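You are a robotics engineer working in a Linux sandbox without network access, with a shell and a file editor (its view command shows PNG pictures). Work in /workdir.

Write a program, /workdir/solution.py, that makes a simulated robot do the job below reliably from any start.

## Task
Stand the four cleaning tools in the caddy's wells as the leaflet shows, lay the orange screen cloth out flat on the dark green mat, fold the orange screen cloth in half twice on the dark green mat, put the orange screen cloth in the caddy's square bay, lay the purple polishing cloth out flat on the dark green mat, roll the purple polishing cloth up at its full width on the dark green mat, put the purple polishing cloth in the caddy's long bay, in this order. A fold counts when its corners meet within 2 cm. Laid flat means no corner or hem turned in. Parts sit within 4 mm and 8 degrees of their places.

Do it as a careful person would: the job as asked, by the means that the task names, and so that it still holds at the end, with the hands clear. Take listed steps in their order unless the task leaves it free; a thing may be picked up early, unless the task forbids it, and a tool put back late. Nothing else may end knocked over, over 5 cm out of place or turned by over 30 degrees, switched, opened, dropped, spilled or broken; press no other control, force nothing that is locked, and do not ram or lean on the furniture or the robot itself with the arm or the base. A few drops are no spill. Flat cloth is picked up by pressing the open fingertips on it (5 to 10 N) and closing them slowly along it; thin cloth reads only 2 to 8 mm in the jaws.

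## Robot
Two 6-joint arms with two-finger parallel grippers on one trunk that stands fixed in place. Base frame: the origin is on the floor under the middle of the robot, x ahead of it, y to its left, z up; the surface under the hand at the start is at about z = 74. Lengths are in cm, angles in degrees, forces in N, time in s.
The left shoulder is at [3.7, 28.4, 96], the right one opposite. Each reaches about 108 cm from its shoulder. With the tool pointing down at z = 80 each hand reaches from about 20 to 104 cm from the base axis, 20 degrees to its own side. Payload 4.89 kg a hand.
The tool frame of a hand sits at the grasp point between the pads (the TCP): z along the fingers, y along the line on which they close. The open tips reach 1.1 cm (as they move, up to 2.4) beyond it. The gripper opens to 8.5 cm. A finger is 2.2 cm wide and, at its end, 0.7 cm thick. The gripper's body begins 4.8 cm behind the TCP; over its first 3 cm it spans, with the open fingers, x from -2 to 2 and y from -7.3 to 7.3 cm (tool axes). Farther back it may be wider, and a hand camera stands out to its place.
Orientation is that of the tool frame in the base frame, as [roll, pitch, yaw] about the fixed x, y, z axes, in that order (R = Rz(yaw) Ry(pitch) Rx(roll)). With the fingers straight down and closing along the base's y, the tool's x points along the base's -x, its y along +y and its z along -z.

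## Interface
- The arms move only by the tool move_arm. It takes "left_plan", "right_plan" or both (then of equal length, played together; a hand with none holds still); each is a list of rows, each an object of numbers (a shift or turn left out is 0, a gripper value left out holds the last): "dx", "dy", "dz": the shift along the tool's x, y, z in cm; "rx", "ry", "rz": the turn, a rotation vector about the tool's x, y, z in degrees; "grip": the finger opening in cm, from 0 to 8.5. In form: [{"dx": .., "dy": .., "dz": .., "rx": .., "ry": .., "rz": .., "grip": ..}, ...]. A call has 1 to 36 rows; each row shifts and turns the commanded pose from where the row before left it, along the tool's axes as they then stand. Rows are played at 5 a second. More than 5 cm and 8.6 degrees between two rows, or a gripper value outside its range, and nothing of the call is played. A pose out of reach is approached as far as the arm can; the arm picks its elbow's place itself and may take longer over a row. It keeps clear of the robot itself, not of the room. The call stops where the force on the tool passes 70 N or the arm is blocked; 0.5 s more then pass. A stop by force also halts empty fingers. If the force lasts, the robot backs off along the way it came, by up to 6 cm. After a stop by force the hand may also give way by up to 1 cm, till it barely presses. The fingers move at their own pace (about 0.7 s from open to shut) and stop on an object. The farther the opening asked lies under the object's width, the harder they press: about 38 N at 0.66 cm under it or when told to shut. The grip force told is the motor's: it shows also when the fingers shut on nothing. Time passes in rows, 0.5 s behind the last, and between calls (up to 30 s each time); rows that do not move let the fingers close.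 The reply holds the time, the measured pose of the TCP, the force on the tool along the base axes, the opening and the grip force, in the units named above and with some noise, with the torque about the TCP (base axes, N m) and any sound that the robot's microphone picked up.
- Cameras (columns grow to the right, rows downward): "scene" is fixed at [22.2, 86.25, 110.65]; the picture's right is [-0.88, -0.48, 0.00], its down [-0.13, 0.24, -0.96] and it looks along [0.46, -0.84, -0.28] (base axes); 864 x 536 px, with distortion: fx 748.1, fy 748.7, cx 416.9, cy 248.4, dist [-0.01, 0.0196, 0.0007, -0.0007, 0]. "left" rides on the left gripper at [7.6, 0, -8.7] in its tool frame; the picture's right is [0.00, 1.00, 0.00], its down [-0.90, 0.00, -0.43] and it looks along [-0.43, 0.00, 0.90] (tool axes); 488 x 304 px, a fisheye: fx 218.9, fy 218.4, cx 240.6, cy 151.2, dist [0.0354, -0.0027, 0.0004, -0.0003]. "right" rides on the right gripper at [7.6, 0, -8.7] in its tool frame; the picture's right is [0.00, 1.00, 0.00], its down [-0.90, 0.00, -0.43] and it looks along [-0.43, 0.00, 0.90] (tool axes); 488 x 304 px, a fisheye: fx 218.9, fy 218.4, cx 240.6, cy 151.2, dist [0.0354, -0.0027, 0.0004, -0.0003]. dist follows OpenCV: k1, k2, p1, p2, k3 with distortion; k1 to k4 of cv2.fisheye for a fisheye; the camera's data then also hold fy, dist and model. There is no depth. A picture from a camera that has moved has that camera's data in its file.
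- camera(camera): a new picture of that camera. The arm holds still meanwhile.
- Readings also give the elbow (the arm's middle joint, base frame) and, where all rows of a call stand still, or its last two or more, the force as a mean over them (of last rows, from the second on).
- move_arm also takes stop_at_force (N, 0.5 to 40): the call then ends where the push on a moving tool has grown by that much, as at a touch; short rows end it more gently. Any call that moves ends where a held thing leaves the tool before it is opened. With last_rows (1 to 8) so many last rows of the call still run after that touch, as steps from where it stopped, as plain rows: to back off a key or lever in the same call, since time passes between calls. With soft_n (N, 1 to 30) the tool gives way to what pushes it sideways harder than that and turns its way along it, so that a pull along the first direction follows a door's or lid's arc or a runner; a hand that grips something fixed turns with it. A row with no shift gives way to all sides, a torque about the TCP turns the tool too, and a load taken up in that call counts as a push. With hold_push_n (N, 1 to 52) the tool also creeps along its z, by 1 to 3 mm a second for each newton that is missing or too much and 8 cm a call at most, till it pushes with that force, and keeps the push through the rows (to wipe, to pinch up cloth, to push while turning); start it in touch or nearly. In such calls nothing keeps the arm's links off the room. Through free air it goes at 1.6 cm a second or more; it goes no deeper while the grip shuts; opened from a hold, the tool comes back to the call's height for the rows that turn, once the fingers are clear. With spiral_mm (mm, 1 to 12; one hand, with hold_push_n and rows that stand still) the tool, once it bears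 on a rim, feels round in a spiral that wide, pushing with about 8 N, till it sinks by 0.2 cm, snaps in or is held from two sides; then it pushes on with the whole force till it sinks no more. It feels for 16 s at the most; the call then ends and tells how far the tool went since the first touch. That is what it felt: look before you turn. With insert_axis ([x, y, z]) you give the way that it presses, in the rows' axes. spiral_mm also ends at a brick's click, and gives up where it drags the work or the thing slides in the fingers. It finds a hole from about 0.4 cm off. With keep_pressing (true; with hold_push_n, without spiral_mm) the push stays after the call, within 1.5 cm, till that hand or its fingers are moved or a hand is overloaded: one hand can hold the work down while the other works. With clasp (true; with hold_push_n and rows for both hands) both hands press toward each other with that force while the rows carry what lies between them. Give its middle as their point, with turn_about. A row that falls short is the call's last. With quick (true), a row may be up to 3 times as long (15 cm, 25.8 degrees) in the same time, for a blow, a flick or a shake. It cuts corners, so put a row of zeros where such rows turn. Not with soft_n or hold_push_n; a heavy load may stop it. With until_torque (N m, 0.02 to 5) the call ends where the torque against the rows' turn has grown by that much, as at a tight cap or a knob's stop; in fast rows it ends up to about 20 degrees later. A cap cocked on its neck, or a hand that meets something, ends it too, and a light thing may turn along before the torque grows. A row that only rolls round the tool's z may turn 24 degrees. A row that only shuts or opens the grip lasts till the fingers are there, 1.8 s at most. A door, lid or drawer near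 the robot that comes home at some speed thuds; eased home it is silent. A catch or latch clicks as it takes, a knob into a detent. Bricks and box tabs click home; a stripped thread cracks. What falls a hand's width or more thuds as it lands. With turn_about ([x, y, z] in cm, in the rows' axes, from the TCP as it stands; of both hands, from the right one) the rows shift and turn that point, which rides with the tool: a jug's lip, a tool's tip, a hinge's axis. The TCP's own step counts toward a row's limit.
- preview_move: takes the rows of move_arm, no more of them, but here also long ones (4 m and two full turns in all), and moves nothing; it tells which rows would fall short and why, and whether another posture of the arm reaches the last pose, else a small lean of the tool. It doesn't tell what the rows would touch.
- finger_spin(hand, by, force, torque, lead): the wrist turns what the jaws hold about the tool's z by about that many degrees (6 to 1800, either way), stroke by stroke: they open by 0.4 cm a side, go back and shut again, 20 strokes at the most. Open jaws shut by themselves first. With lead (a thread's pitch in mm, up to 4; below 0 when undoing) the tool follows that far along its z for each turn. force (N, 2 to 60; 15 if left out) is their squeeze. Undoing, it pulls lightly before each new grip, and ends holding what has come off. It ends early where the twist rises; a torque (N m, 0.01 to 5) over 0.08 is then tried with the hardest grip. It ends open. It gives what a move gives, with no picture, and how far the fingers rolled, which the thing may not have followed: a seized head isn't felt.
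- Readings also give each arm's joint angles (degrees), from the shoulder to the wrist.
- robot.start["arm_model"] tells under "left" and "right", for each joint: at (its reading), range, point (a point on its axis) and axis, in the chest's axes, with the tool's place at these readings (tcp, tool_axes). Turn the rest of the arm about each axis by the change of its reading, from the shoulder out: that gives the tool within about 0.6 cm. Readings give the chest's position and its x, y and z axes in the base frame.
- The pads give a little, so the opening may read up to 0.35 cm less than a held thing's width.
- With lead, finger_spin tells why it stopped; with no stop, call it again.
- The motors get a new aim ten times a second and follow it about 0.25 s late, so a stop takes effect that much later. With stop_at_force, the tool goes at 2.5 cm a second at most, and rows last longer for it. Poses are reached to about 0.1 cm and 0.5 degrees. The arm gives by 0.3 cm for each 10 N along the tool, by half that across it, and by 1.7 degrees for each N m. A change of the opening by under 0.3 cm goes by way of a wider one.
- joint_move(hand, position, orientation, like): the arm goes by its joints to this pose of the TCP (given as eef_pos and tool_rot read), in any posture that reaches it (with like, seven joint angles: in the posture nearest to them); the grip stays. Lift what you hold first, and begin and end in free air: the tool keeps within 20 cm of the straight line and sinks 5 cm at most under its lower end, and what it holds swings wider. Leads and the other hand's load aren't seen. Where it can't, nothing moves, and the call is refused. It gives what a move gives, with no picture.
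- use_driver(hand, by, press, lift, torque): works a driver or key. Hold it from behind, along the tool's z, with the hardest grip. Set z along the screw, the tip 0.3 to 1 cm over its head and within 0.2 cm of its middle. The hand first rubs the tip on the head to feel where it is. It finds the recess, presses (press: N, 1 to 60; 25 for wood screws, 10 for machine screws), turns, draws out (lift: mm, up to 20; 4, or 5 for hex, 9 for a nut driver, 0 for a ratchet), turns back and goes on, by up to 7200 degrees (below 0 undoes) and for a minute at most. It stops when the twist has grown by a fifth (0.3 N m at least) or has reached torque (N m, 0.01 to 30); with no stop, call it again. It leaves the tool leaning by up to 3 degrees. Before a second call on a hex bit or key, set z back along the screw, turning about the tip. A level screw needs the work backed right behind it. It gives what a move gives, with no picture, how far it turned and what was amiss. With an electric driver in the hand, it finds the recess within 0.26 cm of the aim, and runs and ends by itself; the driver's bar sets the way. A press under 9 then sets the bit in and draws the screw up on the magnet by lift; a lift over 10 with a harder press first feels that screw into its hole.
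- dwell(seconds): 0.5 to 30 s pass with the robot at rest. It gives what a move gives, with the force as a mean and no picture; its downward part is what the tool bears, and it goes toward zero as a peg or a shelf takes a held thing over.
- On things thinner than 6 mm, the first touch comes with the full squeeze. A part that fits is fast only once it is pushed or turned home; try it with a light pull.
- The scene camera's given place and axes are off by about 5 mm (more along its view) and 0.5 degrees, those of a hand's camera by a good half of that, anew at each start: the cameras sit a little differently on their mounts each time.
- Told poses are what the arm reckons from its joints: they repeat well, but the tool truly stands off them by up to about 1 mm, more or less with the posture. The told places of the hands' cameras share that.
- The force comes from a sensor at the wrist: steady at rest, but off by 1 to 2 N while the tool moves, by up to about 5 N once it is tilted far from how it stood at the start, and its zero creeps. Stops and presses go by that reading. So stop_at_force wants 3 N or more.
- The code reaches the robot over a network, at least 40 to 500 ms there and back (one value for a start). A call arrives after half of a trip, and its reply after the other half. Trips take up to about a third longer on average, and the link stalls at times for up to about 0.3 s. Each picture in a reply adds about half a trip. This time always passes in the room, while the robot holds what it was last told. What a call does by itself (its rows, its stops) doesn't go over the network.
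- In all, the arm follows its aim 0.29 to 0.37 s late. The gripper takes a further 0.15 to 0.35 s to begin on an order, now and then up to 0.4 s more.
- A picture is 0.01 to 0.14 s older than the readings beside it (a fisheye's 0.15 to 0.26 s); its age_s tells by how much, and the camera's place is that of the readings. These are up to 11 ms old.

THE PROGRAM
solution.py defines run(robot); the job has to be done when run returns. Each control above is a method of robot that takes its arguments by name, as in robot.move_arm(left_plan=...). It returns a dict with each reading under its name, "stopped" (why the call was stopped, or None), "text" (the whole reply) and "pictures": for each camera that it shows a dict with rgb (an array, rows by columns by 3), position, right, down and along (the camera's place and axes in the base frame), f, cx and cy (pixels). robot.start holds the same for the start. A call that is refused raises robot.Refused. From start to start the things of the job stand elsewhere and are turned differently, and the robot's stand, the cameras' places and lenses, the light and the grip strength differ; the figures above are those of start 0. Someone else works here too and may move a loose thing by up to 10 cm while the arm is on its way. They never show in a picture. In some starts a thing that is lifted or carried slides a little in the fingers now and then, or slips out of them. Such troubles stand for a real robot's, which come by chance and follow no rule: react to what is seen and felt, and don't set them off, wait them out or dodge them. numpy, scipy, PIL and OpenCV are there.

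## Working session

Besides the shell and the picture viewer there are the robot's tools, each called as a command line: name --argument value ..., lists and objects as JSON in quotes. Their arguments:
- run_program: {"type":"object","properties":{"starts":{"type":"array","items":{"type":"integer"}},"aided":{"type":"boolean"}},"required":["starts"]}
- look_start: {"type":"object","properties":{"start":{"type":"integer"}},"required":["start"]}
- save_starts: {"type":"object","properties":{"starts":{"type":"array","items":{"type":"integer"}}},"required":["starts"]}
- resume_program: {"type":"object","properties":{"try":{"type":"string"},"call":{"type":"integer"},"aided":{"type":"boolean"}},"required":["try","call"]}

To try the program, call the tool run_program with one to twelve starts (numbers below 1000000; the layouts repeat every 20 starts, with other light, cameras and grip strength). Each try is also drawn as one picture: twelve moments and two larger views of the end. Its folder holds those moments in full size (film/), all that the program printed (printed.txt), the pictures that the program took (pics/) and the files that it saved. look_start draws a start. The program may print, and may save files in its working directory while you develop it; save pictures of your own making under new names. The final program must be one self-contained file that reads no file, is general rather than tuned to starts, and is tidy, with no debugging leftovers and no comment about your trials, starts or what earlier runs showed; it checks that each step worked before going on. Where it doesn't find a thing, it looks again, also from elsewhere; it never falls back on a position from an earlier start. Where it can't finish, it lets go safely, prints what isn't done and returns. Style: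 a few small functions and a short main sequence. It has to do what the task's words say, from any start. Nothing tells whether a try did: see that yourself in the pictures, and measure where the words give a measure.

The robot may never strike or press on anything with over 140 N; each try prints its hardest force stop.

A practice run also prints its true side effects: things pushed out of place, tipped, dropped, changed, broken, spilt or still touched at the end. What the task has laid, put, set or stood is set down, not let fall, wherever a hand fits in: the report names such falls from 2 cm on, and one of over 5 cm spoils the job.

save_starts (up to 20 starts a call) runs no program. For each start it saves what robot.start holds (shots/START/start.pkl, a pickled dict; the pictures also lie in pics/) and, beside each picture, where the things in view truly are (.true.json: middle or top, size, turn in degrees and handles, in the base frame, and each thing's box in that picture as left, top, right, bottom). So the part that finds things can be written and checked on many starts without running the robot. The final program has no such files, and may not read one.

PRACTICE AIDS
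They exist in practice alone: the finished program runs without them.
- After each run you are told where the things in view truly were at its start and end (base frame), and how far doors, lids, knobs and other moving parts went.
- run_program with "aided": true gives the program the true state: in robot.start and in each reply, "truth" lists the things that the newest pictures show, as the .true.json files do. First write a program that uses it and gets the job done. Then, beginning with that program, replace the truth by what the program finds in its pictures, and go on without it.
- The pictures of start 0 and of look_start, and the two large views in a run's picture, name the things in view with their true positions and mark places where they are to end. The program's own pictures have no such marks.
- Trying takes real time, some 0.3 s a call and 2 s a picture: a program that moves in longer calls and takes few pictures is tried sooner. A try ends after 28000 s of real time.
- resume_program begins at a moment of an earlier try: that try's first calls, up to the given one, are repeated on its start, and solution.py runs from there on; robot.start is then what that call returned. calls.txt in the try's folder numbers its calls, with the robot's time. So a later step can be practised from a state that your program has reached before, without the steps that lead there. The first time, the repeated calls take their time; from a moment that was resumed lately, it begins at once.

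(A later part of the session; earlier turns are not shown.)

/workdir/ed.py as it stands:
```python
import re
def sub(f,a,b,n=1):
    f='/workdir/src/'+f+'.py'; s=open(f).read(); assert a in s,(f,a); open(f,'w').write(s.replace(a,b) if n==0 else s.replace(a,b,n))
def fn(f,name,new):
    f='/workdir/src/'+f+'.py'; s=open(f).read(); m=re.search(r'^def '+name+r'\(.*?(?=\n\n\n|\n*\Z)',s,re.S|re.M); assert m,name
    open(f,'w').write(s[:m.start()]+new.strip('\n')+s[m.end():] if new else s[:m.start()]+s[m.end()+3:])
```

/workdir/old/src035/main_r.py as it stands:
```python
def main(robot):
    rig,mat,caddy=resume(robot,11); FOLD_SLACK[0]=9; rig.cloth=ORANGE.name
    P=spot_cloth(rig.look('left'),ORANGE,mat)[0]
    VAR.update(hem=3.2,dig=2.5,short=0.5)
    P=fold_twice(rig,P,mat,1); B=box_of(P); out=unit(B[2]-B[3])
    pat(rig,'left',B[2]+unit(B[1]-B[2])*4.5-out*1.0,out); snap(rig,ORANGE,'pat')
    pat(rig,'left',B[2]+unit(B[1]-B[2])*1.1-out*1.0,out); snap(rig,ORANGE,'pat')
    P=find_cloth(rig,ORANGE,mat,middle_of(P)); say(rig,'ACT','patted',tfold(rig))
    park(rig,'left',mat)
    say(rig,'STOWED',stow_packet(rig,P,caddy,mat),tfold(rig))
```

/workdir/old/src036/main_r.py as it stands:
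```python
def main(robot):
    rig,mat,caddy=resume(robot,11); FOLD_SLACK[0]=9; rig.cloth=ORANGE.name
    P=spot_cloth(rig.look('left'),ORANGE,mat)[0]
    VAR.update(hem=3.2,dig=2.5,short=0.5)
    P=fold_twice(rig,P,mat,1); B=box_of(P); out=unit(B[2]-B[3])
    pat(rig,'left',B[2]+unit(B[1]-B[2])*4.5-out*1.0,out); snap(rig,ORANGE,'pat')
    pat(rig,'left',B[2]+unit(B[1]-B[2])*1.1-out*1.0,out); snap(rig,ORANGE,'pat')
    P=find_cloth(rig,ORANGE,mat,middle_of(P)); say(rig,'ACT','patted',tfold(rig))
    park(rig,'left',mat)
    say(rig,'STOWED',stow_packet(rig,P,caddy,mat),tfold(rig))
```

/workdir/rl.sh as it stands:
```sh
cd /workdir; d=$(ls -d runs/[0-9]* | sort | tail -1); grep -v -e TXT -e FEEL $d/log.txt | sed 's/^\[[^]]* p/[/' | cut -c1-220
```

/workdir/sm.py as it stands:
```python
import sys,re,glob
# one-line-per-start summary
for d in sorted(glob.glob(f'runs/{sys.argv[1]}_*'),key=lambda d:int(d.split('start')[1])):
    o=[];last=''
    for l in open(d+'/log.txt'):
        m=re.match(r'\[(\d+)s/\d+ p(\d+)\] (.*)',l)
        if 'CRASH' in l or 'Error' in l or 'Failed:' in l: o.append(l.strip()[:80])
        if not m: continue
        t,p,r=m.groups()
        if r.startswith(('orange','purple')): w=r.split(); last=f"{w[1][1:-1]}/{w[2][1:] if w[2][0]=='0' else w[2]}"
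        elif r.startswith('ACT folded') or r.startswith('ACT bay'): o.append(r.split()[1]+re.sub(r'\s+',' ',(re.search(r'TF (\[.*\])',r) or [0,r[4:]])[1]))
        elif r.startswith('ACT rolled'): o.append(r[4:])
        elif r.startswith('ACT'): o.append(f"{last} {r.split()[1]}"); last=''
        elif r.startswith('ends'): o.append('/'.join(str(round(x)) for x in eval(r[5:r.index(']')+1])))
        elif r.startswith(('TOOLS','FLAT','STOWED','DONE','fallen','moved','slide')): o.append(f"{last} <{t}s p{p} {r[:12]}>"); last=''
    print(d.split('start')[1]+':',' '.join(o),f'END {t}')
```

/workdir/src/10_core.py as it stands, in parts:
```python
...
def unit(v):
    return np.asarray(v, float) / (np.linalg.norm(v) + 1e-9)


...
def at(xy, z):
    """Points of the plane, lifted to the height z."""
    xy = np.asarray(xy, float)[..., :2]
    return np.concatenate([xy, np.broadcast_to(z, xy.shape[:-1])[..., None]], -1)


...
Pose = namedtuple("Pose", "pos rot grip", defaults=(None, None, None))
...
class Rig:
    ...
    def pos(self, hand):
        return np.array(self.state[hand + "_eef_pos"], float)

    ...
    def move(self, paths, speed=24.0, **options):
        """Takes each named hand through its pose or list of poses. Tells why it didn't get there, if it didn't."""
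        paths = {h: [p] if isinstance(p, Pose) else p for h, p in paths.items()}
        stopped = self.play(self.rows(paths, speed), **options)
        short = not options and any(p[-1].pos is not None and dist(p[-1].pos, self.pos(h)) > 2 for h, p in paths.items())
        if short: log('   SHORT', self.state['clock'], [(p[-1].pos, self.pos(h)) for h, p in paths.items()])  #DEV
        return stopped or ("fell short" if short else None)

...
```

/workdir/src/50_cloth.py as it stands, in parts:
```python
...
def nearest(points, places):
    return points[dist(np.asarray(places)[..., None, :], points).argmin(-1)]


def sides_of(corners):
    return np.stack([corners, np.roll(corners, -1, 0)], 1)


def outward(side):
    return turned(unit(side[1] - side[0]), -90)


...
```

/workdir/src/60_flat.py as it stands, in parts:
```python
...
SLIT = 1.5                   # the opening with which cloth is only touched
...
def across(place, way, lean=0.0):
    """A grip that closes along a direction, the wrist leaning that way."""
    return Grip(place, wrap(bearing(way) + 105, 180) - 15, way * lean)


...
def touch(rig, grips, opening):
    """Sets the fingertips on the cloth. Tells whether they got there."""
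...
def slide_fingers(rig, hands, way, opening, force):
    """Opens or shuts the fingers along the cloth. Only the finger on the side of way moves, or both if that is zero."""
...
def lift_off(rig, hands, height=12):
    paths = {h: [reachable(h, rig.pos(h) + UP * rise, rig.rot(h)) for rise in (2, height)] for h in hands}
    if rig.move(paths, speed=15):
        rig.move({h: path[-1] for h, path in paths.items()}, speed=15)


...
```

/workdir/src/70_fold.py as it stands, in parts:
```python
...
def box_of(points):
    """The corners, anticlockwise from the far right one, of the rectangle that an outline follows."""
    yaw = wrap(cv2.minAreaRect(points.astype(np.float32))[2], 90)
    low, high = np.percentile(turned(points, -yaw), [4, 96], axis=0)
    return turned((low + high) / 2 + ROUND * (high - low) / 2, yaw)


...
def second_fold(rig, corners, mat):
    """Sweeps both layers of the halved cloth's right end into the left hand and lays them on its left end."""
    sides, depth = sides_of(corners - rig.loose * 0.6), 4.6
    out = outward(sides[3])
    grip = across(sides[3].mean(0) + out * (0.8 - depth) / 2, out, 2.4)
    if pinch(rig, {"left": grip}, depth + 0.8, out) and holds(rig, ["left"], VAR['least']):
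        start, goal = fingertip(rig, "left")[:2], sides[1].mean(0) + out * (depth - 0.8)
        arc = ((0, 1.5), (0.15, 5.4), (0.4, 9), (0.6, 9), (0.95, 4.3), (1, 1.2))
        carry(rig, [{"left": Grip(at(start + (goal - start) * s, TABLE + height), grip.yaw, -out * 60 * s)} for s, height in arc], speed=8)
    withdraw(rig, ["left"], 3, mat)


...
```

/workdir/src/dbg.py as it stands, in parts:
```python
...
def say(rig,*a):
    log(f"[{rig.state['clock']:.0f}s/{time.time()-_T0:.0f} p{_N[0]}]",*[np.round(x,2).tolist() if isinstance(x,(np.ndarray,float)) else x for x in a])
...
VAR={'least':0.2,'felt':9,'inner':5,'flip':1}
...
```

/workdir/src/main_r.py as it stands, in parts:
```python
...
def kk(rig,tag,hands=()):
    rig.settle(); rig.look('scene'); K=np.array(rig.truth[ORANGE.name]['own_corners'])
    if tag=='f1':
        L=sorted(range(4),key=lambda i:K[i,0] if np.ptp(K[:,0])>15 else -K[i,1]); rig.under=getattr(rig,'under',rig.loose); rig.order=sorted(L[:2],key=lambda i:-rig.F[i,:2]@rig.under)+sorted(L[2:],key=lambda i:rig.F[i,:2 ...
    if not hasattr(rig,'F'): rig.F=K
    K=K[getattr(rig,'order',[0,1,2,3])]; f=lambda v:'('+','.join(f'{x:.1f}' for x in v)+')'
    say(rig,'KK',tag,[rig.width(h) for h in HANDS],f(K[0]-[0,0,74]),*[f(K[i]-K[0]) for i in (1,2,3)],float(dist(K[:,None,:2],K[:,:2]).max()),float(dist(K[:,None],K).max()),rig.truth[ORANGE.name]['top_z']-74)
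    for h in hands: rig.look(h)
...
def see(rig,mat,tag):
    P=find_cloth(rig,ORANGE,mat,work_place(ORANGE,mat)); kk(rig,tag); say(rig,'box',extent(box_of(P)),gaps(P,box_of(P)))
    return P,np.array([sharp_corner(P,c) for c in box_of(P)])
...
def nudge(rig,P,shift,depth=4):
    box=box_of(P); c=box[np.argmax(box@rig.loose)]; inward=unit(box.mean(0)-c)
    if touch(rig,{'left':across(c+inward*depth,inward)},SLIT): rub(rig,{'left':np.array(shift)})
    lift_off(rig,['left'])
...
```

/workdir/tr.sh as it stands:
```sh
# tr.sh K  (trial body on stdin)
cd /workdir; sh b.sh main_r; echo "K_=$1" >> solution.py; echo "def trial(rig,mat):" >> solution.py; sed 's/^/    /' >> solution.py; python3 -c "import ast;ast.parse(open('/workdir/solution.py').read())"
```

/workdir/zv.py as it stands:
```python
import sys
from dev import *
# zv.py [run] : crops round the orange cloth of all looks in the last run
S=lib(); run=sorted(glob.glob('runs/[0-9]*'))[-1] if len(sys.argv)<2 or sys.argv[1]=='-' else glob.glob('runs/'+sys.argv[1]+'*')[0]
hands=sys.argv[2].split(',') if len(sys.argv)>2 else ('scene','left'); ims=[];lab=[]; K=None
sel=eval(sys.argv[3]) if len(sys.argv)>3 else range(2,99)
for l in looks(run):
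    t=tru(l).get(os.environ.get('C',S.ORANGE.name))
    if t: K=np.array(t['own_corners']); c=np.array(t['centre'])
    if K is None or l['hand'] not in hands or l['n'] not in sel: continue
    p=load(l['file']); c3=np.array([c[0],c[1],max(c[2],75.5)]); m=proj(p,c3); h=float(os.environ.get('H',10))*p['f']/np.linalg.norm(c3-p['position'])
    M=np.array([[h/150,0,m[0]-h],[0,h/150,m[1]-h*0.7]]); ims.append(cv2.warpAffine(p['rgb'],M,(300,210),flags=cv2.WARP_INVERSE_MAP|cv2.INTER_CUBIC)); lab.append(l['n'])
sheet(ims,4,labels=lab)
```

View /workdir/v/a.png

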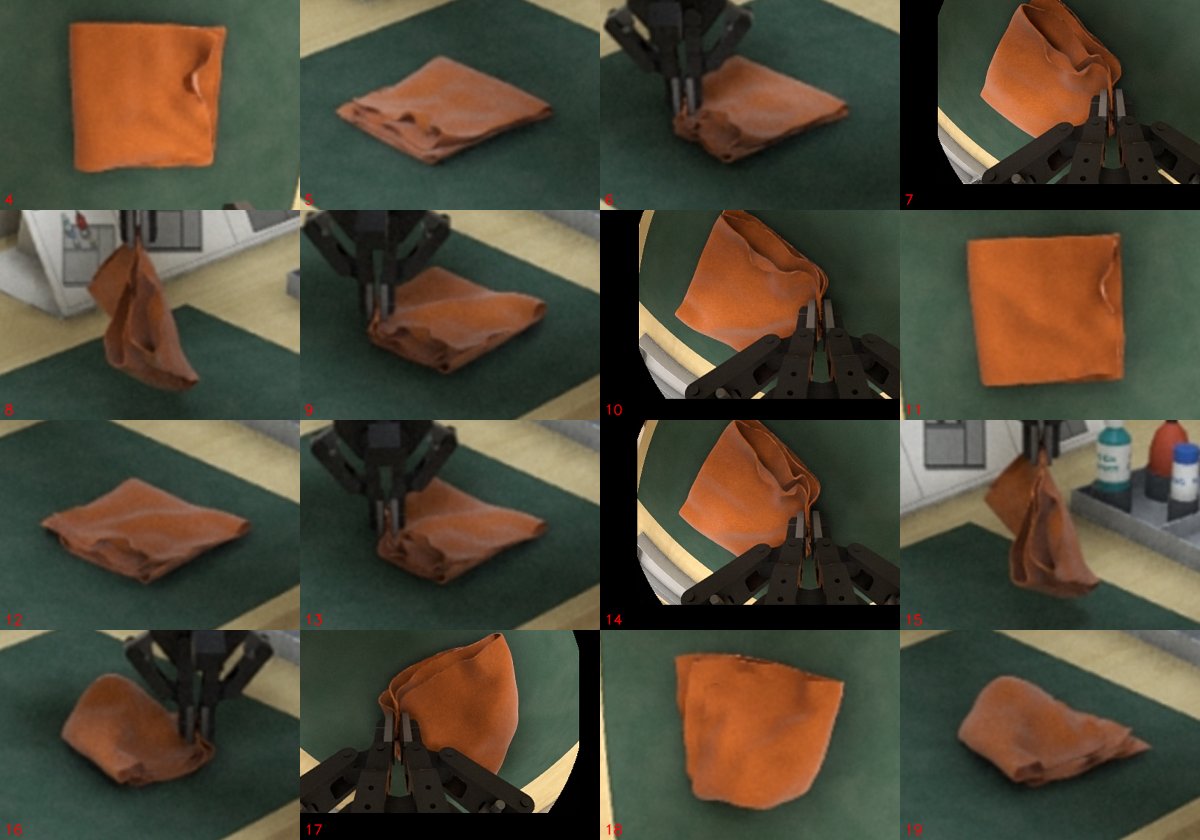

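```bash
cd /workdir; python3 sm.py 048 | cut -c1-900
```

```text
21:  <176s p35 TOOLS 1> 22.3/.17 open  hang  hang 17.6/.49 lay 18.1/.46 lay 18.6/.46 lay 18.6/.46 open  hang  hang  hang 17.3/.27 open  hang  hang 17.8/.48 lay 2.2/.96 drag 2.3/.95 stroke 1.4/.95 stroke 0.9/.96 <766s p67 FLAT> folded[ 1. 1.5 25.6 26.4 26.4 27.3] folded[0.4 1. 1.2 1.5 1.7 1.9] bay[1.5 1.6 6.1 6.6 7.2 7.7] 20.8/.29 open 20.3/.29 open  hang  hang 16.9/.44 lay 16.0/.51 lay 15.2/.52 lay 9.6/.59 open 13.1/.6 lay 9.5/.6 lay 9.7/.6 lay 13.1/.6 open  hang 15.5/.52 lay 8.7/.73 lay [1434s/2318 p101] Failed: the purple polishing cloth would not lie flat END 1434
22:  <172s p35 TOOLS 2> 17.1/.31 open  hang 16.8/.53 lay 1.4/.97 drag 1.3/1.0 stroke 0.5/1.0 <320s p44 FLAT> folded[ 0.8 0.9 26.2 26.5 26.6 26.9] folded[0.7 2.1 2.7 5.1 5.1 5.9] bay[0.4 1.6 1.8 2.2 3.3 3.3] 17.1/.28 fetch 19.3/.25 open  hang 18.1/.47 lay 18.3/.47 lay 5.6/.79 lay 1.1/.98 drag 0.7/1.0 <734s p67 FLAT> folded[ 0.4 1.4 25.9 26.2 26.7 27. ] folded[1.2 1.4 1.4 1.8 1.9 2.7] bay[0.6 0.8 1. 1.2 1.3 1.9] 18.8/.27 fetch 21.5/.21 open  hang  hang  hang 18.4/.41 lay 11.6/.61 lay 2.4/.91 drag 2.3/.97 stroke 17.4/.35 open  hang 16.4/.53 lay 6.4/.86 lay 1.4/.99 stroke 1.3/.98 stroke [1407s/2356 p106] Failed: the orange screen cloth would not lie flat END 1407
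23:  <167s p35 TOOLS 3> 20.2/.2 open  hang  hang 16.8/.49 lay 2.0/.88 drag 0.4/1.01 <334s p45 FLAT> folded[ 0.2 0.3 26.5 26.6 26.7 26.8] folded[0.3 1.4 1.6 1.6 1.7 2.2] bay[0.4 1.1 1.2 1.3 1.5 2.3] 21.1/.3 open  hang  hang 13.6/.56 lay 0.8/1.0 <648s p64 FLAT> 30/29 24/23 23/22 18/18 15/15 12/12 8/8 8/8 8/8 8/7 7/7 rolled [7.46, 25.42] bay[0.4 1.1 1.1 1.2 1.4 2.2]  <974s p102 STOWED> [974s/1745 p102] Failed: END END 974
24:  <169s p35 TOOLS 4> 19.1/.26 open  hang 18.5/.47 lay 8.9/.74 lay 1.7/.95 drag 0.9/.99 <352s p45 FLAT> folded[ 0.5 0.6 26.2 26.3 26.7 26.8] folded[0.5 3.6 3.8 4.4 4.5 4.6] bay[0.4 0.5 0.5 1.6 2. 2.1] 17.4/.28 fetch 20.1/.16 open  hang  hang  hang 18.2/.39 lay 14.5/.58 lay 1.7/.94 drag 1.0/.97 stroke 0.7/.97 <792s p71 FLAT> folded[ 0.7 0.9 26.1 26.7 26.7 27.3] folded[0.6 0.9 1.8 2.3 2.3 2.8] bay[0.9 1.1 1.2 2. 2.2 3.1] 17.2/.29 fetch 16.6/.26 open  hang  hang 18.2/.45 lay 5.2/.82 lay 2.6/.92 drag 1.1/.98 stroke 1.4/.97 stroke 1.8/.97 unroll 1.3/.97 stroke 1.5/.97 stroke 1.7/.97 unroll 1.5/.97 stroke 1.7/.97 flip 4.9/.8 lay 0.9/.97 drag [1404s/2221 p105] Failed: the orange screen cloth would not lie flat END 1404
26:  <184s p35 TOOLS 6> 19.8/.23 open  hang 18.0/.49 lay 18.7/.44 lay 3.1/.93 drag 0.7/1.01 <372s p45 FLAT> folded[ 1.1 2. 25.2 25.5 25.8 26.1] folded[1.1 1.8 2. 2.3 2.4 3.3] bay[1. 1.1 1.2 1.6 1.9 2. ] 16.8/.3 fetch 20.2/.23 open  hang  hang 17.4/.52 lay 5.9/.85 lay 0.8/.97 <754s p67 FLAT> folded[ 0.7 1.2 25.5 25.8 26.3 26.6] folded[0.5 1.2 1.2 2.7 2.7 3. ] bay[1.5 1.5 1.9 2.8 3. 4.1] 17.2/.26 fetch 21.2/.22 open  hang  hang 17.8/.47 lay 5.1/.83 lay 1.2/.95 drag 0.9/1.01 <1136s p89 FLAT> folded[ 1.4 3.4 22.7 23.5 25.4 26.2] folded[0.5 0.8 1.3 3.9 4.2 4.6] bay[0.9 0.9 0.9 2.8 3. 3.6] [1277s/2028 p99] Failed: END END 1277
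27:  <218s p39 TOOLS 7> 19.5/.28 open  hang 17.7/.47 lay 4.2/.88 drag 1.6/.97 stroke 1.3/.97 stroke 0.9/.98 <403s p49 FLAT> folded[ 2. 2.6 25.3 25.6 26.5 26.7] folded[1.7 2.5 2.7 3.1 4.2 4.6] bay[1.4 3. 3.9 4.1 4.5 7.4] 16.1/.32 fetch 19.1/.21 open  hang  hang 15.9/.34 open  hang  hang  hang 18.0/.42 lay 6.8/.82 lay 21.5/.21 open  hang  hang 15.6/.46 lay 1.5/.94 drag 1.1/.99 stroke 0.9/.99 <1115s p90 FLAT> folded[ 0.3 5.5 21.1 21.1 26.5 26.5] folded[0.3 3.2 3.2 3.6 3.7 3.8] bay[0.9 1.5 2.6 3.1 3.7 3.9] [1262s/1999 p100] Failed: END END 1262
28:  <173s p35 TOOLS 8> 18.4/.22 open  hang 16.6/.26 open  hang  hang 18.0/.47 lay 4.6/.78 lay 2.4/.93 drag 2.2/.95 stroke 2.0/.93 stroke 1.8/.93 unroll 2.3/.91 stroke2 3.6/.83 lay 6.0/.84 lay 0.5/1.0 <631s p59 FLAT> folded[ 1. 2.2 25.9 26. 26.5 26.6] folded[1.7 2.2 2.6 2.7 3.2 3.4] bay[1.4 1.9 3. 3.2 3.6 3.6] 16.3/.31 fetch 21.9/.17 open  hang  hang 16.8/.35 open 18.0/.24 open  hang 16.5/.32 open  hang  hang  hang 16.9/.48 lay 0.8/.97 <1170s p90 FLAT> folded[ 0.7 0.9 25.2 25.3 25.3 25.4] folded[0.3 1.6 1.7 1.7 1.8 2.3] bay[0.5 1.6 2.5 2.8 3.8 4.2] [1308s/2209 p100] Failed: END END 1308
29:  <61s p15 slide 0.6 0.>  <187s p35 TOOLS 9> 16.3/.27 open  hang 18.2/.43 lay 4.9/.89 drag 4.3/.93 stroke 4.3/.93 stroke 4.3/.93 unroll 4.0/.94 stroke 4.1/.94 stroke 4.1/.94 unroll 3.7/.95 stroke 4.2/.94 flip 2.8/.89 drag 2.7/.91 stroke2 0.5/.99 <549s p54 FLAT> folded[ 0.8 2.6 24.7 25.5 26.5 27.4] folded[0.7 3.5 4.2 4.3 5.9 6.2] bay[1.2 3.7 5. 5.8 6.9 7.5] 17.2/.3 fetch 20.0/.21 open  hang  hang  hang 14.0/.35 lay 15.7/.33 open  hang  hang  hang 17.7/.3 open  hang  hang  hang 14.9/.27 open  hang  hang 18.4/.44 lay 16.0/.45 lay 2.3/.91 drag 0.4/.98 <1378s p104 FLAT> folded[ 1.6 2.6 24.6 26.1 26.1 27.6] folded[1.6 1.6 1.6 3.8 3.9 5.2] bay[ 0.2 4.8 6.4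 6.5 10.7 10.8] [1503s/2529 p112] Failed: END END 1503
30:  <181s p35 TOOLS 10> 21.4/.25 open 13.7/.29 open  hang 15.2/.42 lay 7.3/.74 lay 2.6/.91 drag 0.9/1.0 <368s p46 FLAT> folded[ 0.6 2.1 25. 25.5 26.6 27.1] folded[0.9 1. 1.4 2. 2.7 2.7] bay[0.8 0.9 1.1 1.4 1.7 2. ] 19.8/.33 open  hang 19.1/.55 lay 1.2/1.0 stroke 0.3/1.0 <653s p62 FLAT> 30/31 26/26 21/22 17/17 14/14 10/9 7/7 rolled [7.58, 26.1] bay[0.8 0.9 1.1 1.4 1.7 2. ] [925s/1534 p95] Failed: the purple polishing cloth was not found END 925
33:  <197s p35 TOOLS 13> 18.9/.2 open  hang  hang 21.2/.2 open  hang  hang 18.5/.29 open  hang  hang  hang 17.6/.35 lay 5.1/.79 lay 3.0/.91 drag 1.6/.95 stroke 1.4/.95 stroke 1.5/.95 unroll 1.1/.96 <757s p63 FLAT> folded[ 0.6 1.6 25.7 26.2 26.2 26.7] folded[0.6 2.5 2.6 3.3 4.7 5. ] bay[1.9 3.1 3.1 4.6 5.2 5.9] 21.4/.28 open  hang  hang 17.5/.53 lay 3.8/.86 lay 0.7/.98 <1139s p85 FLAT> 30/29 24/24 22/22 17/18 12/13 12/12 8/8 rolled [7.75, 25.55] bay[1.7 2.9 3.4 4.5 5.4 5.6]  <1397s p111 STOWED> [1397s/2344 p111] Failed: END END 1397
34:  <171s p35 TOOLS 14> 18.4/.2 open  hang  hang 17.9/.51 lay 3.7/.84 lay 1.9/.98 drag 0.6/1.0 <405s p47 FLAT> folded[ 1.2 2.4 25.5 26.3 26.4 27.3] folded[0.7 1.1 1.1 2.4 3. 3.1] bay[0.9 2.3 3.2 3.2 5.2 6.1] 16.0/.33 fetch 19.4/.23 open  hang  hang  hang 17.9/.24 open  hang  hang 17.3/.53 lay 1.4/.93 drag 1.2/.99 stroke 1.1/.99 stroke 0.9/.99 <911s p77 FLAT> folded[ 0.8 2.2 24.5 25. 26.4 26.9] folded[0.9 1.4 1.6 2.1 2.1 2.3] bay[1. 1.6 2.3 2.3 3.5 3.7] 17.0/.29 fetch 21.4/.2 open  hang 17.0/.49 lay 3.6/.83 lay 4.3/.88 drag 1.6/.97 stroke 1.5/.98 stroke 1.2/.98 unroll 1.2/.99 stroke 1.2/.99 <1336s p102 FLAT> folded[ 2.7 3.6 21.8 23.9 24.6 26.8] folded[1.5 2. 2.8 2.8 3.5 3.9] bay[1.1 1.2 2.1 2.7 3.1 4.2] [1474s/2438 p112] Failed: END END 1474
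37:  <207s p35 TOOLS 17> 19.2/.28 open  hang 17.5/.47 lay 9.8/.74 lay 2.1/.97 drag 1.3/1.01 stroke 1.2/1.01 stroke 0.9/1.0 <473s p48 FLAT> folded[ 0.7 1.7 25. 25.4 26.3 26.7] folded[0.6 1.6 1.9 2.9 3.2 3.3] bay[1.8 2.4 2.9 3.4 3.8 5.4] 20.9/.37 open  hang  hang 14.6/.62 lay 0.5/.99 <852s p67 FLAT> 30/30 24/24 18/18 14/14 10/10 7/6 rolled [6.5, 25.83] bay[1.6 2.3 2.8 3.4 3.9 5.3] 18.6/.22 fetch 28.3/.21 fetch 25.8/.18 open  hang  hang  hang 13.5/.51 lay 7.9/.66 lay [1418s/2245 p107] Failed: the purple polishing cloth would not lie flat END 1418
```

```bash
cd /workdir && python3 - <<'E'
s=open('/workdir/src/main_r.py').read()
s=s.replace("rig.under=getattr(rig,'under',rig.loose);","rig.F=getattr(rig,'F',np.c_[-K[:,2],K[:,:2]*0]); rig.under=-rig.loose;")
s+='''def nudge(rig,mat,tag,shift,depth=4,force=3,speed=5):
    P=see(rig,mat,tag)[0]; box=box_of(P); c=box[np.argmax(box@rig.loose)]; inward=unit(box.mean(0)-c); say(rig,'   rub',shift,depth,force,speed)
    if touch(rig,{'left':across(c+inward*depth,inward)},SLIT):
        rig.move({'left':[Pose(rig.pos('left')+at(np.array(shift)*part,0)) for part in (0.01,0.02,0.03,1)]},speed=speed,hold_push_n=force)
    lift_off(rig,['left'])
'''
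open('/workdir/src/main_r.py','w').write(s)
E
sh tr.sh 18 <<'E'
rig.loose=np.array([-1.,0])
second_fold(rig,see(rig,mat,'f1')[1],mat); rig.loose=unit(rig.loose+[0,1])
nudge(rig,mat,'f2',(0,3))
nudge(rig,mat,'r',(0,3),4,3,1.5)
nudge(rig,mat,'r',(0,-3),4,1.5)
nudge(rig,mat,'r',(0,-3),4,8)
nudge(rig,mat,'r',(0,3),4,8)
nudge(rig,mat,'r',(-3,0),4,3)
nudge(rig,mat,'r',(3,0),4,3)
see(rig,mat,'r')
E
```

```text
(no output)
```

resume_program --try "036_start18" --call 207 --aided true

```text
start 18: the program ran to its end; ended at 535 s after 73 calls; force stops 0; side effects: none; picture: runs/055_start18/film.png
truly, at the start (base frame, cm): cleaning caddy middle [72.4, -34.1, 75.7], turned -95.0 degrees; swab tube middle [77.5, -6.0, 78.2], turned -124.0 degrees; screen cleaner bottle middle [65.3, -13.0, 80.2], turned 72.0 degrees; keyboard brush middle [70.7, -16.0, 80.0], turned -90.0 degrees; air blower middle [92.1, -14.9, 80.3], turned 2.0 degrees; orange screen cloth middle [67.4, 43.4, 76.1], its own corners [[70.4, 44.3, 74.1], [72.1, 36.3, 74.1], [69.4, 31.6, 76.4], [56.5, 50.1, 74.2]], 33% lying open; dark green mat top [74.8, 7.0, 74.0], turned -90.0 degrees; caddy's square bay top [66.4, -29.3, 74.4], turned -95.0 degrees; purple polishing cloth middle [90.8, 45.7, 75.9], its own corners [[86.8, 42.5, 74.1], [91.2, 36.1, 76.7], [98.4, 41.6, 74.1], [89.6, 49.5, 80.1]], 30% lying open; caddy's long bay top [71.6, -42.8, 74.4], turned -95.0 degrees
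truly, at the end (base frame, cm): cleaning caddy middle [72.3, -33.9, 75.7], turned -94.0 degrees; swab tube middle [78.1, -28.0, 78.6], turned -121.0 degrees; screen cleaner bottle middle [85.4, -25.0, 80.6], turned 76.0 degrees; keyboard brush middle [77.5, -36.3, 80.4], turned -90.0 degrees; air blower middle [84.2, -32.7, 80.7], turned 12.0 degrees; orange screen cloth middle [76.7, 9.5, 74.6], its own corners [[70.3, 13.6, 74.2], [70.1, 12.7, 74.4], [69.8, 16.8, 74.1], [69.7, 16.1, 74.4]], 28% lying open; dark green mat top [74.8, 7.0, 74.0], turned -90.0 degrees; caddy's square bay top [66.2, -29.2, 74.4], turned -94.0 degrees; purple polishing cloth middle [90.8, 45.7, 75.9], its own corners [[86.8, 42.5, 74.1], [91.2, 36.1, 76.7], [98.4, 41.6, 74.1], [89.6, 49.5, 80.1]], 30% lying open; caddy's long bay top [71.6, -42.6, 74.4], turned -94.0 degrees
```

```bash
cd /workdir && sh rl.sh; H=11 python3 zv.py - scene,left,right "range(2,20)"
```

```text
[2] KK f1 [8.51, 8.51] (70.5,16.0,0.4) (-0.2,-1.0,0.0) (0.6,-26.9,0.4) (0.8,-26.3,0.2) 26.91 26.91 1.3
[2] box [13.53, 27.06] [0.27, 0.37, 0.4, 0.45]
[2] pinched [0.35] [0.12]
[4] KK f2 [8.47, 8.51] (70.5,15.8,0.4) (-0.3,-0.9,0.0) (0.2,0.7,1.0) (-0.1,-1.4,0.6) 2.12 2.16 2.7
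[4] box [13.61, 14.24] [0.43, 0.67, 0.71, 0.43]
[4]    rub (0, 3) 4 3 5
[6] KK r [8.47, 8.51] (70.6,17.8,0.2) (-0.4,-1.0,0.0) (0.3,1.2,0.2) (-0.1,-0.4,0.5) 2.31 2.32 2.2
[6] box [13.76, 14.42] [0.43, 0.71, 0.73, 0.41]
[6]    rub (0, 3) 4 3 1.5
[9] KK r [8.51, 8.51] (70.6,18.3,0.1) (-0.3,-1.0,0.3) (0.2,2.3,0.0) (-0.1,1.5,0.4) 3.34 3.35 2.3
[9] box [13.65, 14.63] [0.29, 0.5, 0.49, 0.42]
[9]    rub (0, -3) 4 1.5 5
[11] KK r [8.51, 8.51] (70.4,15.8,0.1) (-0.2,-1.0,0.2) (0.0,2.2,0.0) (-0.2,1.0,0.4) 3.21 3.21 2.0
[11] box [13.72, 14.49] [0.37, 0.26, 0.61, 0.6]
[11]    rub (0, -3) 4 8 5
[13] KK r [8.51, 8.51] (70.3,12.8,0.1) (-0.2,-1.0,0.1) (-0.3,2.2,0.0) (-0.5,0.9,0.4) 3.2 3.2 2.0
[13] box [13.74, 14.49] [0.41, 0.32, 0.76, 0.46]
[13]    rub (0, 3) 4 8 5
[15] KK r [8.47, 8.51] (70.3,13.3,0.2) (-0.2,-0.9,0.2) (-0.5,3.3,-0.1) (-0.5,2.8,0.2) 4.21 4.22 2.9
[15] box [13.97, 14.75] [0.21, 0.69, 0.47, 0.9]
[15]    rub (-3, 0) 4 3 5
[17] KK r [8.51, 8.51] (67.5,13.2,0.1) (-0.1,-1.0,0.3) (-0.7,3.3,0.0) (-0.7,2.6,0.3) 4.34 4.35 2.8
[17] box [13.91, 14.78] [0.15, 0.62, 0.38, 0.83]
[17]    rub (3, 0) 4 3 5
[19] KK r [8.51, 8.51] (70.3,13.6,0.2) (-0.2,-0.9,0.2) (-0.5,3.2,-0.1) (-0.6,2.5,0.2) 4.11 4.12 2.9
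[19] box [13.67, 14.95] [0.22, 0.42, 0.44, 0.96]
```

View /workdir/v/a.png

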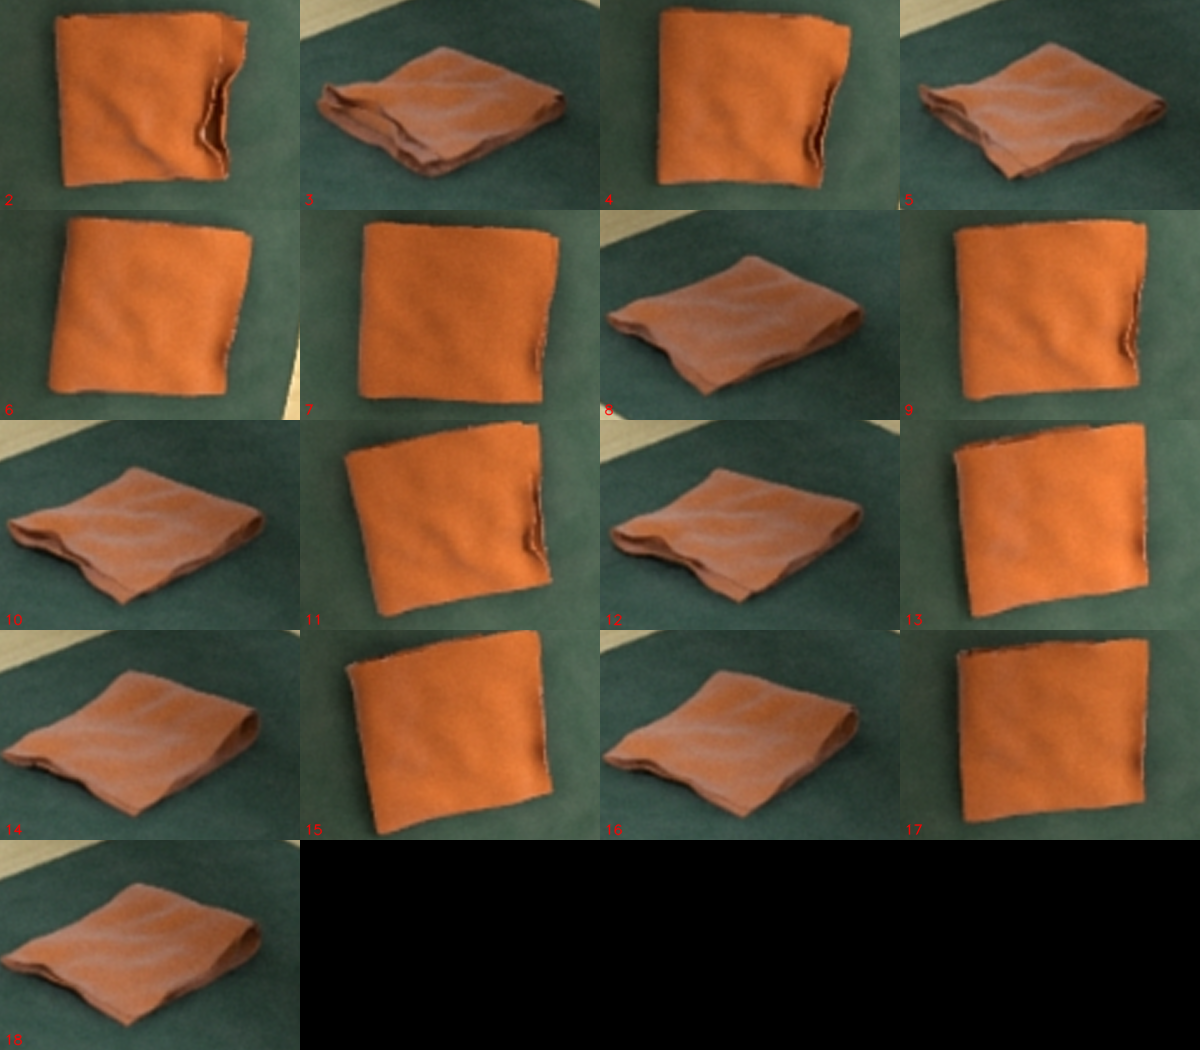

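```bash
cd /workdir; python3 lc.py 048 FELT | grep -v fw | cut -c1-120; grep -h FEEL runs/048_start2[2-4]/log.txt | cut -c1-100 | head -24
```

```text
   70 FELT (-0.1,0.7,0.2) (0.2,0.7,0.5) (0.3,-0.3,1.4) 1.1/1.6 0.0, -0.02
   47 FELT (-0.4,0.2,0.1) (0.2,1.8,0.7) (0.7,-4.6,1.5) 6.4/6.5 -0.12, -0.22
       53 FELT (-8.8,1.6,2.5) | (-0.0,2.2,-0.8) (0.3,2.5,-0.4) (0.5,2.5,-0.1) 2.5/2.5 1.72, 1.73 
   70 FELT (-1.2,-0.8,-0.2) (-0.3,1.7,0.1) (-0.6,-0.4,0.3) 2.7/2.7 -0.19, -0.29
       76 FELT (-6.8,5.0,0.3) | (-0.7,-0.5,0.4) (0.7,0.8,0.5) (0.4,0.1,0.5) 1.9/1.9 -0.01, -0.03 
   48 FELT (0.0,0.2,0.2) (0.2,1.4,0.1) (-0.3,-0.1,1.0) 1.6/1.8 -0.05, -0.14
       54 FELT (-6.0,6.5,0.2) | (0.0,0.3,0.2) (0.7,1.2,0.0) (-0.4,-0.5,0.9) 2.1/2.2 -0.08, -0.19 
   48 FELT (-0.1,-0.4,0.1) (3.3,1.4,0.6) (1.5,0.6,1.0) 3.8/3.9 -0.26, -0.3
       54 FELT (-8.6,3.0,1.5) | (0.2,0.4,-0.1) (0.3,2.0,-0.3) (-0.0,0.2,0.2) 2.0/2.1 1.73, 1.72 
   74 FELT (0.2,0.4,0.1) (1.2,1.5,0.6) (1.8,1.0,1.0) 2.1/2.3 -0.09, -0.23
       80 FELT (-8.8,2.3,2.1) | (-0.8,1.7,0.9) (0.1,3.2,0.5) (-0.3,2.3,0.7) 3.2/3.3 1.96, 2.06 
   48 FELT (-0.7,-0.6,0.5) (1.5,2.1,0.6) (1.0,0.1,1.2) 3.5/3.5 -0.27, -0.44
       54 FELT (-6.1,6.1,0.1) | (-0.2,0.9,0.2) (-0.5,1.0,0.8) (-1.5,-0.3,0.9) 1.7/1.9 -0.11, -0.25 
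   70 FELT (-0.3,-0.2,0.2) (-0.3,1.1,0.5) (0.0,-1.7,0.9) 2.8/2.8 -0.14, -0.2
   92 FELT (-1.6,4.3,0.0) (-1.2,4.1,0.2) (-0.8,3.9,0.6) 4.6/4.6 -0.03, -0.05
       98 FELT (-7.8,8.0,0.1) | (1.9,0.5,1.5) (2.8,0.6,1.6) (2.4,0.0,0.8) 2.9/3.3 1.68, 1.72 
   52 FELT (-0.0,-0.9,1.2) (2.8,0.1,0.3) (-0.0,-1.1,1.7) 3.0/3.4 -0.16, -0.17
       58 FELT (-8.5,1.3,3.5) | (1.3,2.1,-1.9) (3.2,6.0,-3.4) (1.3,3.7,-1.9) 6.8/7.6 1.75, 1.73 
   93 FELT (-0.3,0.0,0.2) (1.0,-3.6,-0.2) (0.5,-1.0,0.0) 3.8/3.8 0.1, -0.21
       99 FELT (-9.3,5.5,3.3) | (-0.0,0.9,-0.1) (2.7,-0.8,-2.8) (1.4,-1.1,-1.8) 3.2/4.2 1.89, 2.01 
   62 FELT (-2.3,0.1,-0.2) (-2.5,0.4,0.1) (-1.9,-2.0,0.9) 2.8/2.9 -1.04, -1.08
   93 FELT (-0.1,0.1,0.2) (1.4,0.5,0.6) (1.0,-1.3,1.0) 1.8/2.0 0.02, -0.1
       99 FELT (-9.1,0.3,3.5) | (0.2,2.5,0.1) (-0.2,4.2,-2.0) (-0.5,3.4,-1.9) 4.2/4.6 1.14, 1.13 
   57 FELT (-0.2,0.6,0.1) (5.9,-1.0,0.5) (3.2,1.0,1.8) 6.3/6.3 -0.25, -0.31
       63 FELT (-6.9,7.2,0.4) | (0.9,0.7,-0.3) (7.3,-2.3,0.0) (5.5,1.1,1.0) 7.6/7.6 -0.11, 1.78 
   107 FELT (-0.5,-1.5,0.3) (2.6,1.8,0.0) (0.5,-0.9,0.6) 4.5/4.5 -0.29, -0.3
   49 FELT (-1.3,1.3,0.1) (-1.2,2.2,0.5) (-1.2,1.8,1.0) 2.5/2.6 0.01, -0.04
   66 FELT (-0.4,0.4,0.2) (1.6,0.8,1.0) (2.6,-1.6,1.7) 3.6/3.9 -0.22, -0.25
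       72 FELT (-8.5,4.4,1.4) | (0.3,1.7,-0.3) (3.5,2.8,0.1) (5.5,0.8,0.5) 5.6/5.6 0.88, 1.85 
   50 FELT (2.4,1.2,0.5) (2.8,1.7,0.6) (2.3,1.5,0.7) 3.3/3.3 -0.23, -0.32
       56 FELT (-8.8,4.9,2.3) | (1.9,2.0,-1.7) (4.6,3.4,-2.0) (4.0,2.9,-1.7) 5.7/6.1 1.73, 1.78 
   80 FELT (0.0,0.6,0.4) (1.7,0.1,0.9) (0.7,1.2,1.1) 1.8/1.9 -0.0, -0.08
       86 FELT (-8.7,0.3,2.0) | (-0.0,2.6,-0.2) (1.6,3.0,-1.0) (0.8,3.4,-0.8) 3.5/3.6 1.73, 1.73 
   105 FELT (2.0,2.9,-0.4) (2.8,0.3,0.1) (3.2,2.7,-0.2) 4.2/4.2 -0.22, -0.36
       111 FELT (-8.3,3.5,1.0) | (2.8,3.0,-0.9) (2.5,1.1,-0.2) (2.0,2.4,-0.7) 4.1/4.2 1.6, 1.74 
   51 FELT (-1.0,1.2,0.1) (-0.9,1.7,0.5) (-0.7,0.4,1.2) 1.9/2.0 -0.08, -0.08
       57 FELT (-7.5,2.8,1.5) | (0.2,3.2,-1.2) (2.5,4.7,-0.6) (2.2,3.2,-0.1) 5.3/5.3 -0.27, 1.12 
[382s/575 p46] FEEL 4.5 44.18 [0.41, 2.1, 0.39, 3.1, [61.91, 3.73]]
[387s/584 p46] FEEL 1.9 44.18 [0.3, 1.1, 0.27, 3.3, [60.07, 5.61]]
[393s/593 p46] FEEL 1.3 44.18 [0.18, 2.2, 0.17, 2.8, [59.67, 6.06]]
[446s/758 p52] FEEL 4.5 64.29 [0.96, 2.3, 0.93, 3.1, [60.24, -49.63]]
[450s/768 p52] FEEL 1.9 64.29 [2.65, 1.1, 2.65, 4.1, [57.84, -48.41]]
[454s/780 p52] FEEL 1.3 64.29 [2.66, 2.1, 2.66, 3.8, [57.4, -48.27]]
[800s/1324 p69] FEEL 4.5 45.31 [0.47, 2.0, 0.43, 3.2, [59.97, 7.56]]
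[805s/1332 p69] FEEL 1.9 45.31 [0.29, 1.8, 0.24, 3.0, [58.04, 9.33]]
[811s/1340 p69] FEEL 1.3 45.31 [0.15, 1.7, 0.14, 3.0, [57.6, 9.71]]
[865s/1431 p75] FEEL 4.5 56.91 [0.92, 3.1, 0.91, 3.3, [62.5, -48.31]]
[870s/1451 p75] FEEL 1.9 56.91 [0.92, 2.6, 0.9, 3.5, [60.35, -46.89]]
[876s/1481 p75] FEEL 1.3 56.91 [0.89, 2.9, 0.88, 3.0, [59.81, -46.57]]
[396s/600 p47] FEEL 4.5 44.63 [0.42, 2.4, 0.4, 3.1, [54.78, 5.76]]
[401s/610 p47] FEEL 1.9 44.63 [0.38, 1.7, 0.35, 3.2, [52.98, 7.57]]
[407s/624 p47] FEEL 1.3 44.63 [0.31, 1.7, 0.26, 3.0, [52.54, 8.09]]
[463s/751 p53] FEEL 4.5 -61.38 [0.91, 2.2, 0.88, 2.8, [54.55, -58.62]]
[468s/761 p53] FEEL 1.9 -61.38 [0.82, 2.5, 0.8, 3.0, [52.26, -59.82]]
[473s/770 p53] FEEL 1.3 -61.38 [0.71, 2.0, 0.69, 3.1, [51.7, -60.05]]
[415s/615 p47] FEEL 4.5 -44.01 [0.54, 2.2, 0.49, 3.1, [68.23, 6.86]]
[420s/625 p47] FEEL 1.9 -44.01 [0.25, 1.5, 0.23, 3.2, [69.99, 8.7]]
[426s/644 p47] FEEL 1.3 -44.01 [0.22, 0.7, 0.19, 3.2, [70.43, 9.2]]
[482s/778 p53] FEEL 4.5 -48.41 [0.93, 1.8, 0.88, 3.3, [68.91, -56.12]]
[486s/791 p53] FEEL 1.9 -48.41 [2.61, 1.0, 2.61, 3.8, [66.98, -57.82]]
[490s/795 p53] FEEL 1.3 -48.41 [2.61, 0.3, 2.6, 4.3, [66.58, -58.2]]
```

```bash
cd /workdir && python3 - <<'E'
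from ed import *
sub('70_fold','sides[1].mean(0) + out * (depth - 0.8)',"sides[1].mean(0) + out * (depth + VAR['short'])")
s=open('/workdir/src/main_r.py').read()
s+='''def draw_up(rig,mat,tag,inset=0.5,gap=5.5,end=2.5,lean=3.5,along=3,force=7):
    P=see(rig,mat,tag)[0]; box=box_of(P); c=box[np.argmax(box@rig.loose)]; side=sides_of(box)[1]; out=outward(side); say(rig,'   draw',inset,gap,end,lean,along)
    edge=nearest(P,c+unit(side.mean(0)-c)*along)
    if touch(rig,{'left':across(edge-out*(inset+gap/2),out,lean)},gap): slide_fingers(rig,['left'],-out,end,force)
    kk(rig,'   in',['left']); lift_off(rig,['left'])
'''
open('/workdir/src/main_r.py','w').write(s)
E
sed -i "s/^VAR=.*/VAR={'least':0.2,'felt':9,'inner':5,'flip':1,'short':0.7}/" src/dbg.py
sh tr.sh 18 <<'E'
rig.loose=np.array([-1.,0])
second_fold(rig,see(rig,mat,'f1')[1],mat); rig.loose=unit(rig.loose+[0,1])
draw_up(rig,mat,'f2')
draw_up(rig,mat,'d',-0.2)
draw_up(rig,mat,'d',-0.2,lean=6)
see(rig,mat,'d')
E
```

```text
(no output)
```

resume_program --try "036_start18" --call 207 --aided true

```text
start 18: the program ran to its end; ended at 495 s after 51 calls; force stops 0; side effects: none; picture: runs/056_start18/film.png
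truly, at the start (base frame, cm): cleaning caddy middle [72.4, -34.1, 75.7], turned -95.0 degrees; swab tube middle [77.5, -6.0, 78.2], turned -124.0 degrees; screen cleaner bottle middle [65.3, -13.0, 80.2], turned 72.0 degrees; keyboard brush middle [70.7, -16.0, 80.0], turned -90.0 degrees; air blower middle [92.1, -14.9, 80.3], turned 2.0 degrees; orange screen cloth middle [67.4, 43.4, 76.1], its own corners [[70.4, 44.3, 74.1], [72.1, 36.3, 74.1], [69.4, 31.6, 76.4], [56.5, 50.1, 74.2]], 33% lying open; dark green mat top [74.8, 7.0, 74.0], turned -90.0 degrees; caddy's square bay top [66.4, -29.3, 74.4], turned -95.0 degrees; purple polishing cloth middle [90.8, 45.7, 75.9], its own corners [[86.8, 42.5, 74.1], [91.2, 36.1, 76.7], [98.4, 41.6, 74.1], [89.6, 49.5, 80.1]], 30% lying open; caddy's long bay top [71.6, -42.8, 74.4], turned -95.0 degrees
truly, at the end (base frame, cm): cleaning caddy middle [72.3, -33.9, 75.7], turned -94.0 degrees; swab tube middle [78.1, -28.0, 78.6], turned -121.0 degrees; screen cleaner bottle middle [85.4, -25.0, 80.6], turned 76.0 degrees; keyboard brush middle [77.5, -36.3, 80.4], turned -90.0 degrees; air blower middle [84.2, -32.7, 80.7], turned 12.0 degrees; orange screen cloth middle [76.3, 13.1, 74.5], its own corners [[71.8, 20.1, 74.2], [71.3, 20.0, 74.3], [72.2, 21.7, 74.5], [72.1, 20.9, 75.0]], 26% lying open; dark green mat top [74.8, 7.0, 74.0], turned -90.0 degrees; caddy's square bay top [66.2, -29.2, 74.4], turned -94.0 degrees; purple polishing cloth middle [90.8, 45.7, 75.9], its own corners [[86.8, 42.5, 74.1], [91.2, 36.1, 76.7], [98.4, 41.6, 74.1], [89.6, 49.5, 80.1]], 30% lying open; caddy's long bay top [71.6, -42.6, 74.4], turned -94.0 degrees
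```

```bash
cd /workdir && sh rl.sh; H=11 python3 zv.py - scene,left,right "range(2,20)"
```

```text
[2] KK f1 [8.51, 8.51] (70.5,16.0,0.4) (-0.2,-1.0,0.0) (0.6,-26.9,0.4) (0.8,-26.3,0.2) 26.91 26.91 1.3
[2] box [13.56, 27.08] [0.28, 0.23, 0.48, 0.43]
[2] pinched [0.33] [0.12]
[4] KK f2 [8.51, 8.51] (70.5,15.9,0.4) (-0.3,-0.8,0.0) (0.2,-0.7,0.9) (0.0,-2.7,0.6) 2.7 2.77 2.4
[4] box [13.73, 14.31] [0.77, 0.38, 0.57, 0.45]
[4]    draw 0.5 5.5 2.5 3.5 3
[5] KK    in [2.55, 8.51] (70.6,16.0,0.6) (-0.3,-0.5,-0.2) (0.2,-0.4,1.4) (0.1,-0.6,1.3) 0.61 1.68 2.1
[8] KK d [8.51, 8.51] (70.6,16.5,0.4) (-0.3,-0.7,-0.1) (0.2,0.7,0.7) (0.1,-0.5,0.6) 1.49 1.69 2.0
[8] box [13.89, 13.84] [0.28, 0.44, 0.66, 0.6]
[8]    draw -0.2 5.5 2.5 3.5 3
[9] KK    in [2.53, 8.51] (71.3,17.6,0.4) (-0.4,0.0,0.5) (0.5,1.1,1.2) (0.4,0.0,3.0) 1.42 3.03 3.4
   STOP 470.7 stopped in row 4 (left hand): the held thing left the tool; the commanded pose is now the measured one
   SHORT 470.7 [(array([73.38, 16.26, 88.59]), array([73.38, 16.39, 80.23]))]
[12] KK d [8.47, 8.51] (71.2,18.4,0.2) (-0.4,-0.2,0.3) (0.3,1.4,0.5) (0.1,0.4,0.8) 1.75 1.76 2.0
[12] box [13.68, 13.93] [0.31, 0.55, 0.53, 0.47]
[12]    draw -0.2 5.5 2.5 6 3
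[13] KK    in [2.53, 8.51] (71.7,20.0,0.2) (-0.5,-0.1,0.1) (0.7,1.1,1.2) (0.2,0.1,1.8) 1.7 2.02 2.2
[17] KK d [8.51, 8.51] (71.8,20.1,0.2) (-0.5,-0.1,0.1) (0.4,1.6,0.3) (0.3,0.8,0.8) 1.92 1.93 2.1
[17] box [13.65, 13.79] [0.26, 0.38, 0.33, 0.37]
```

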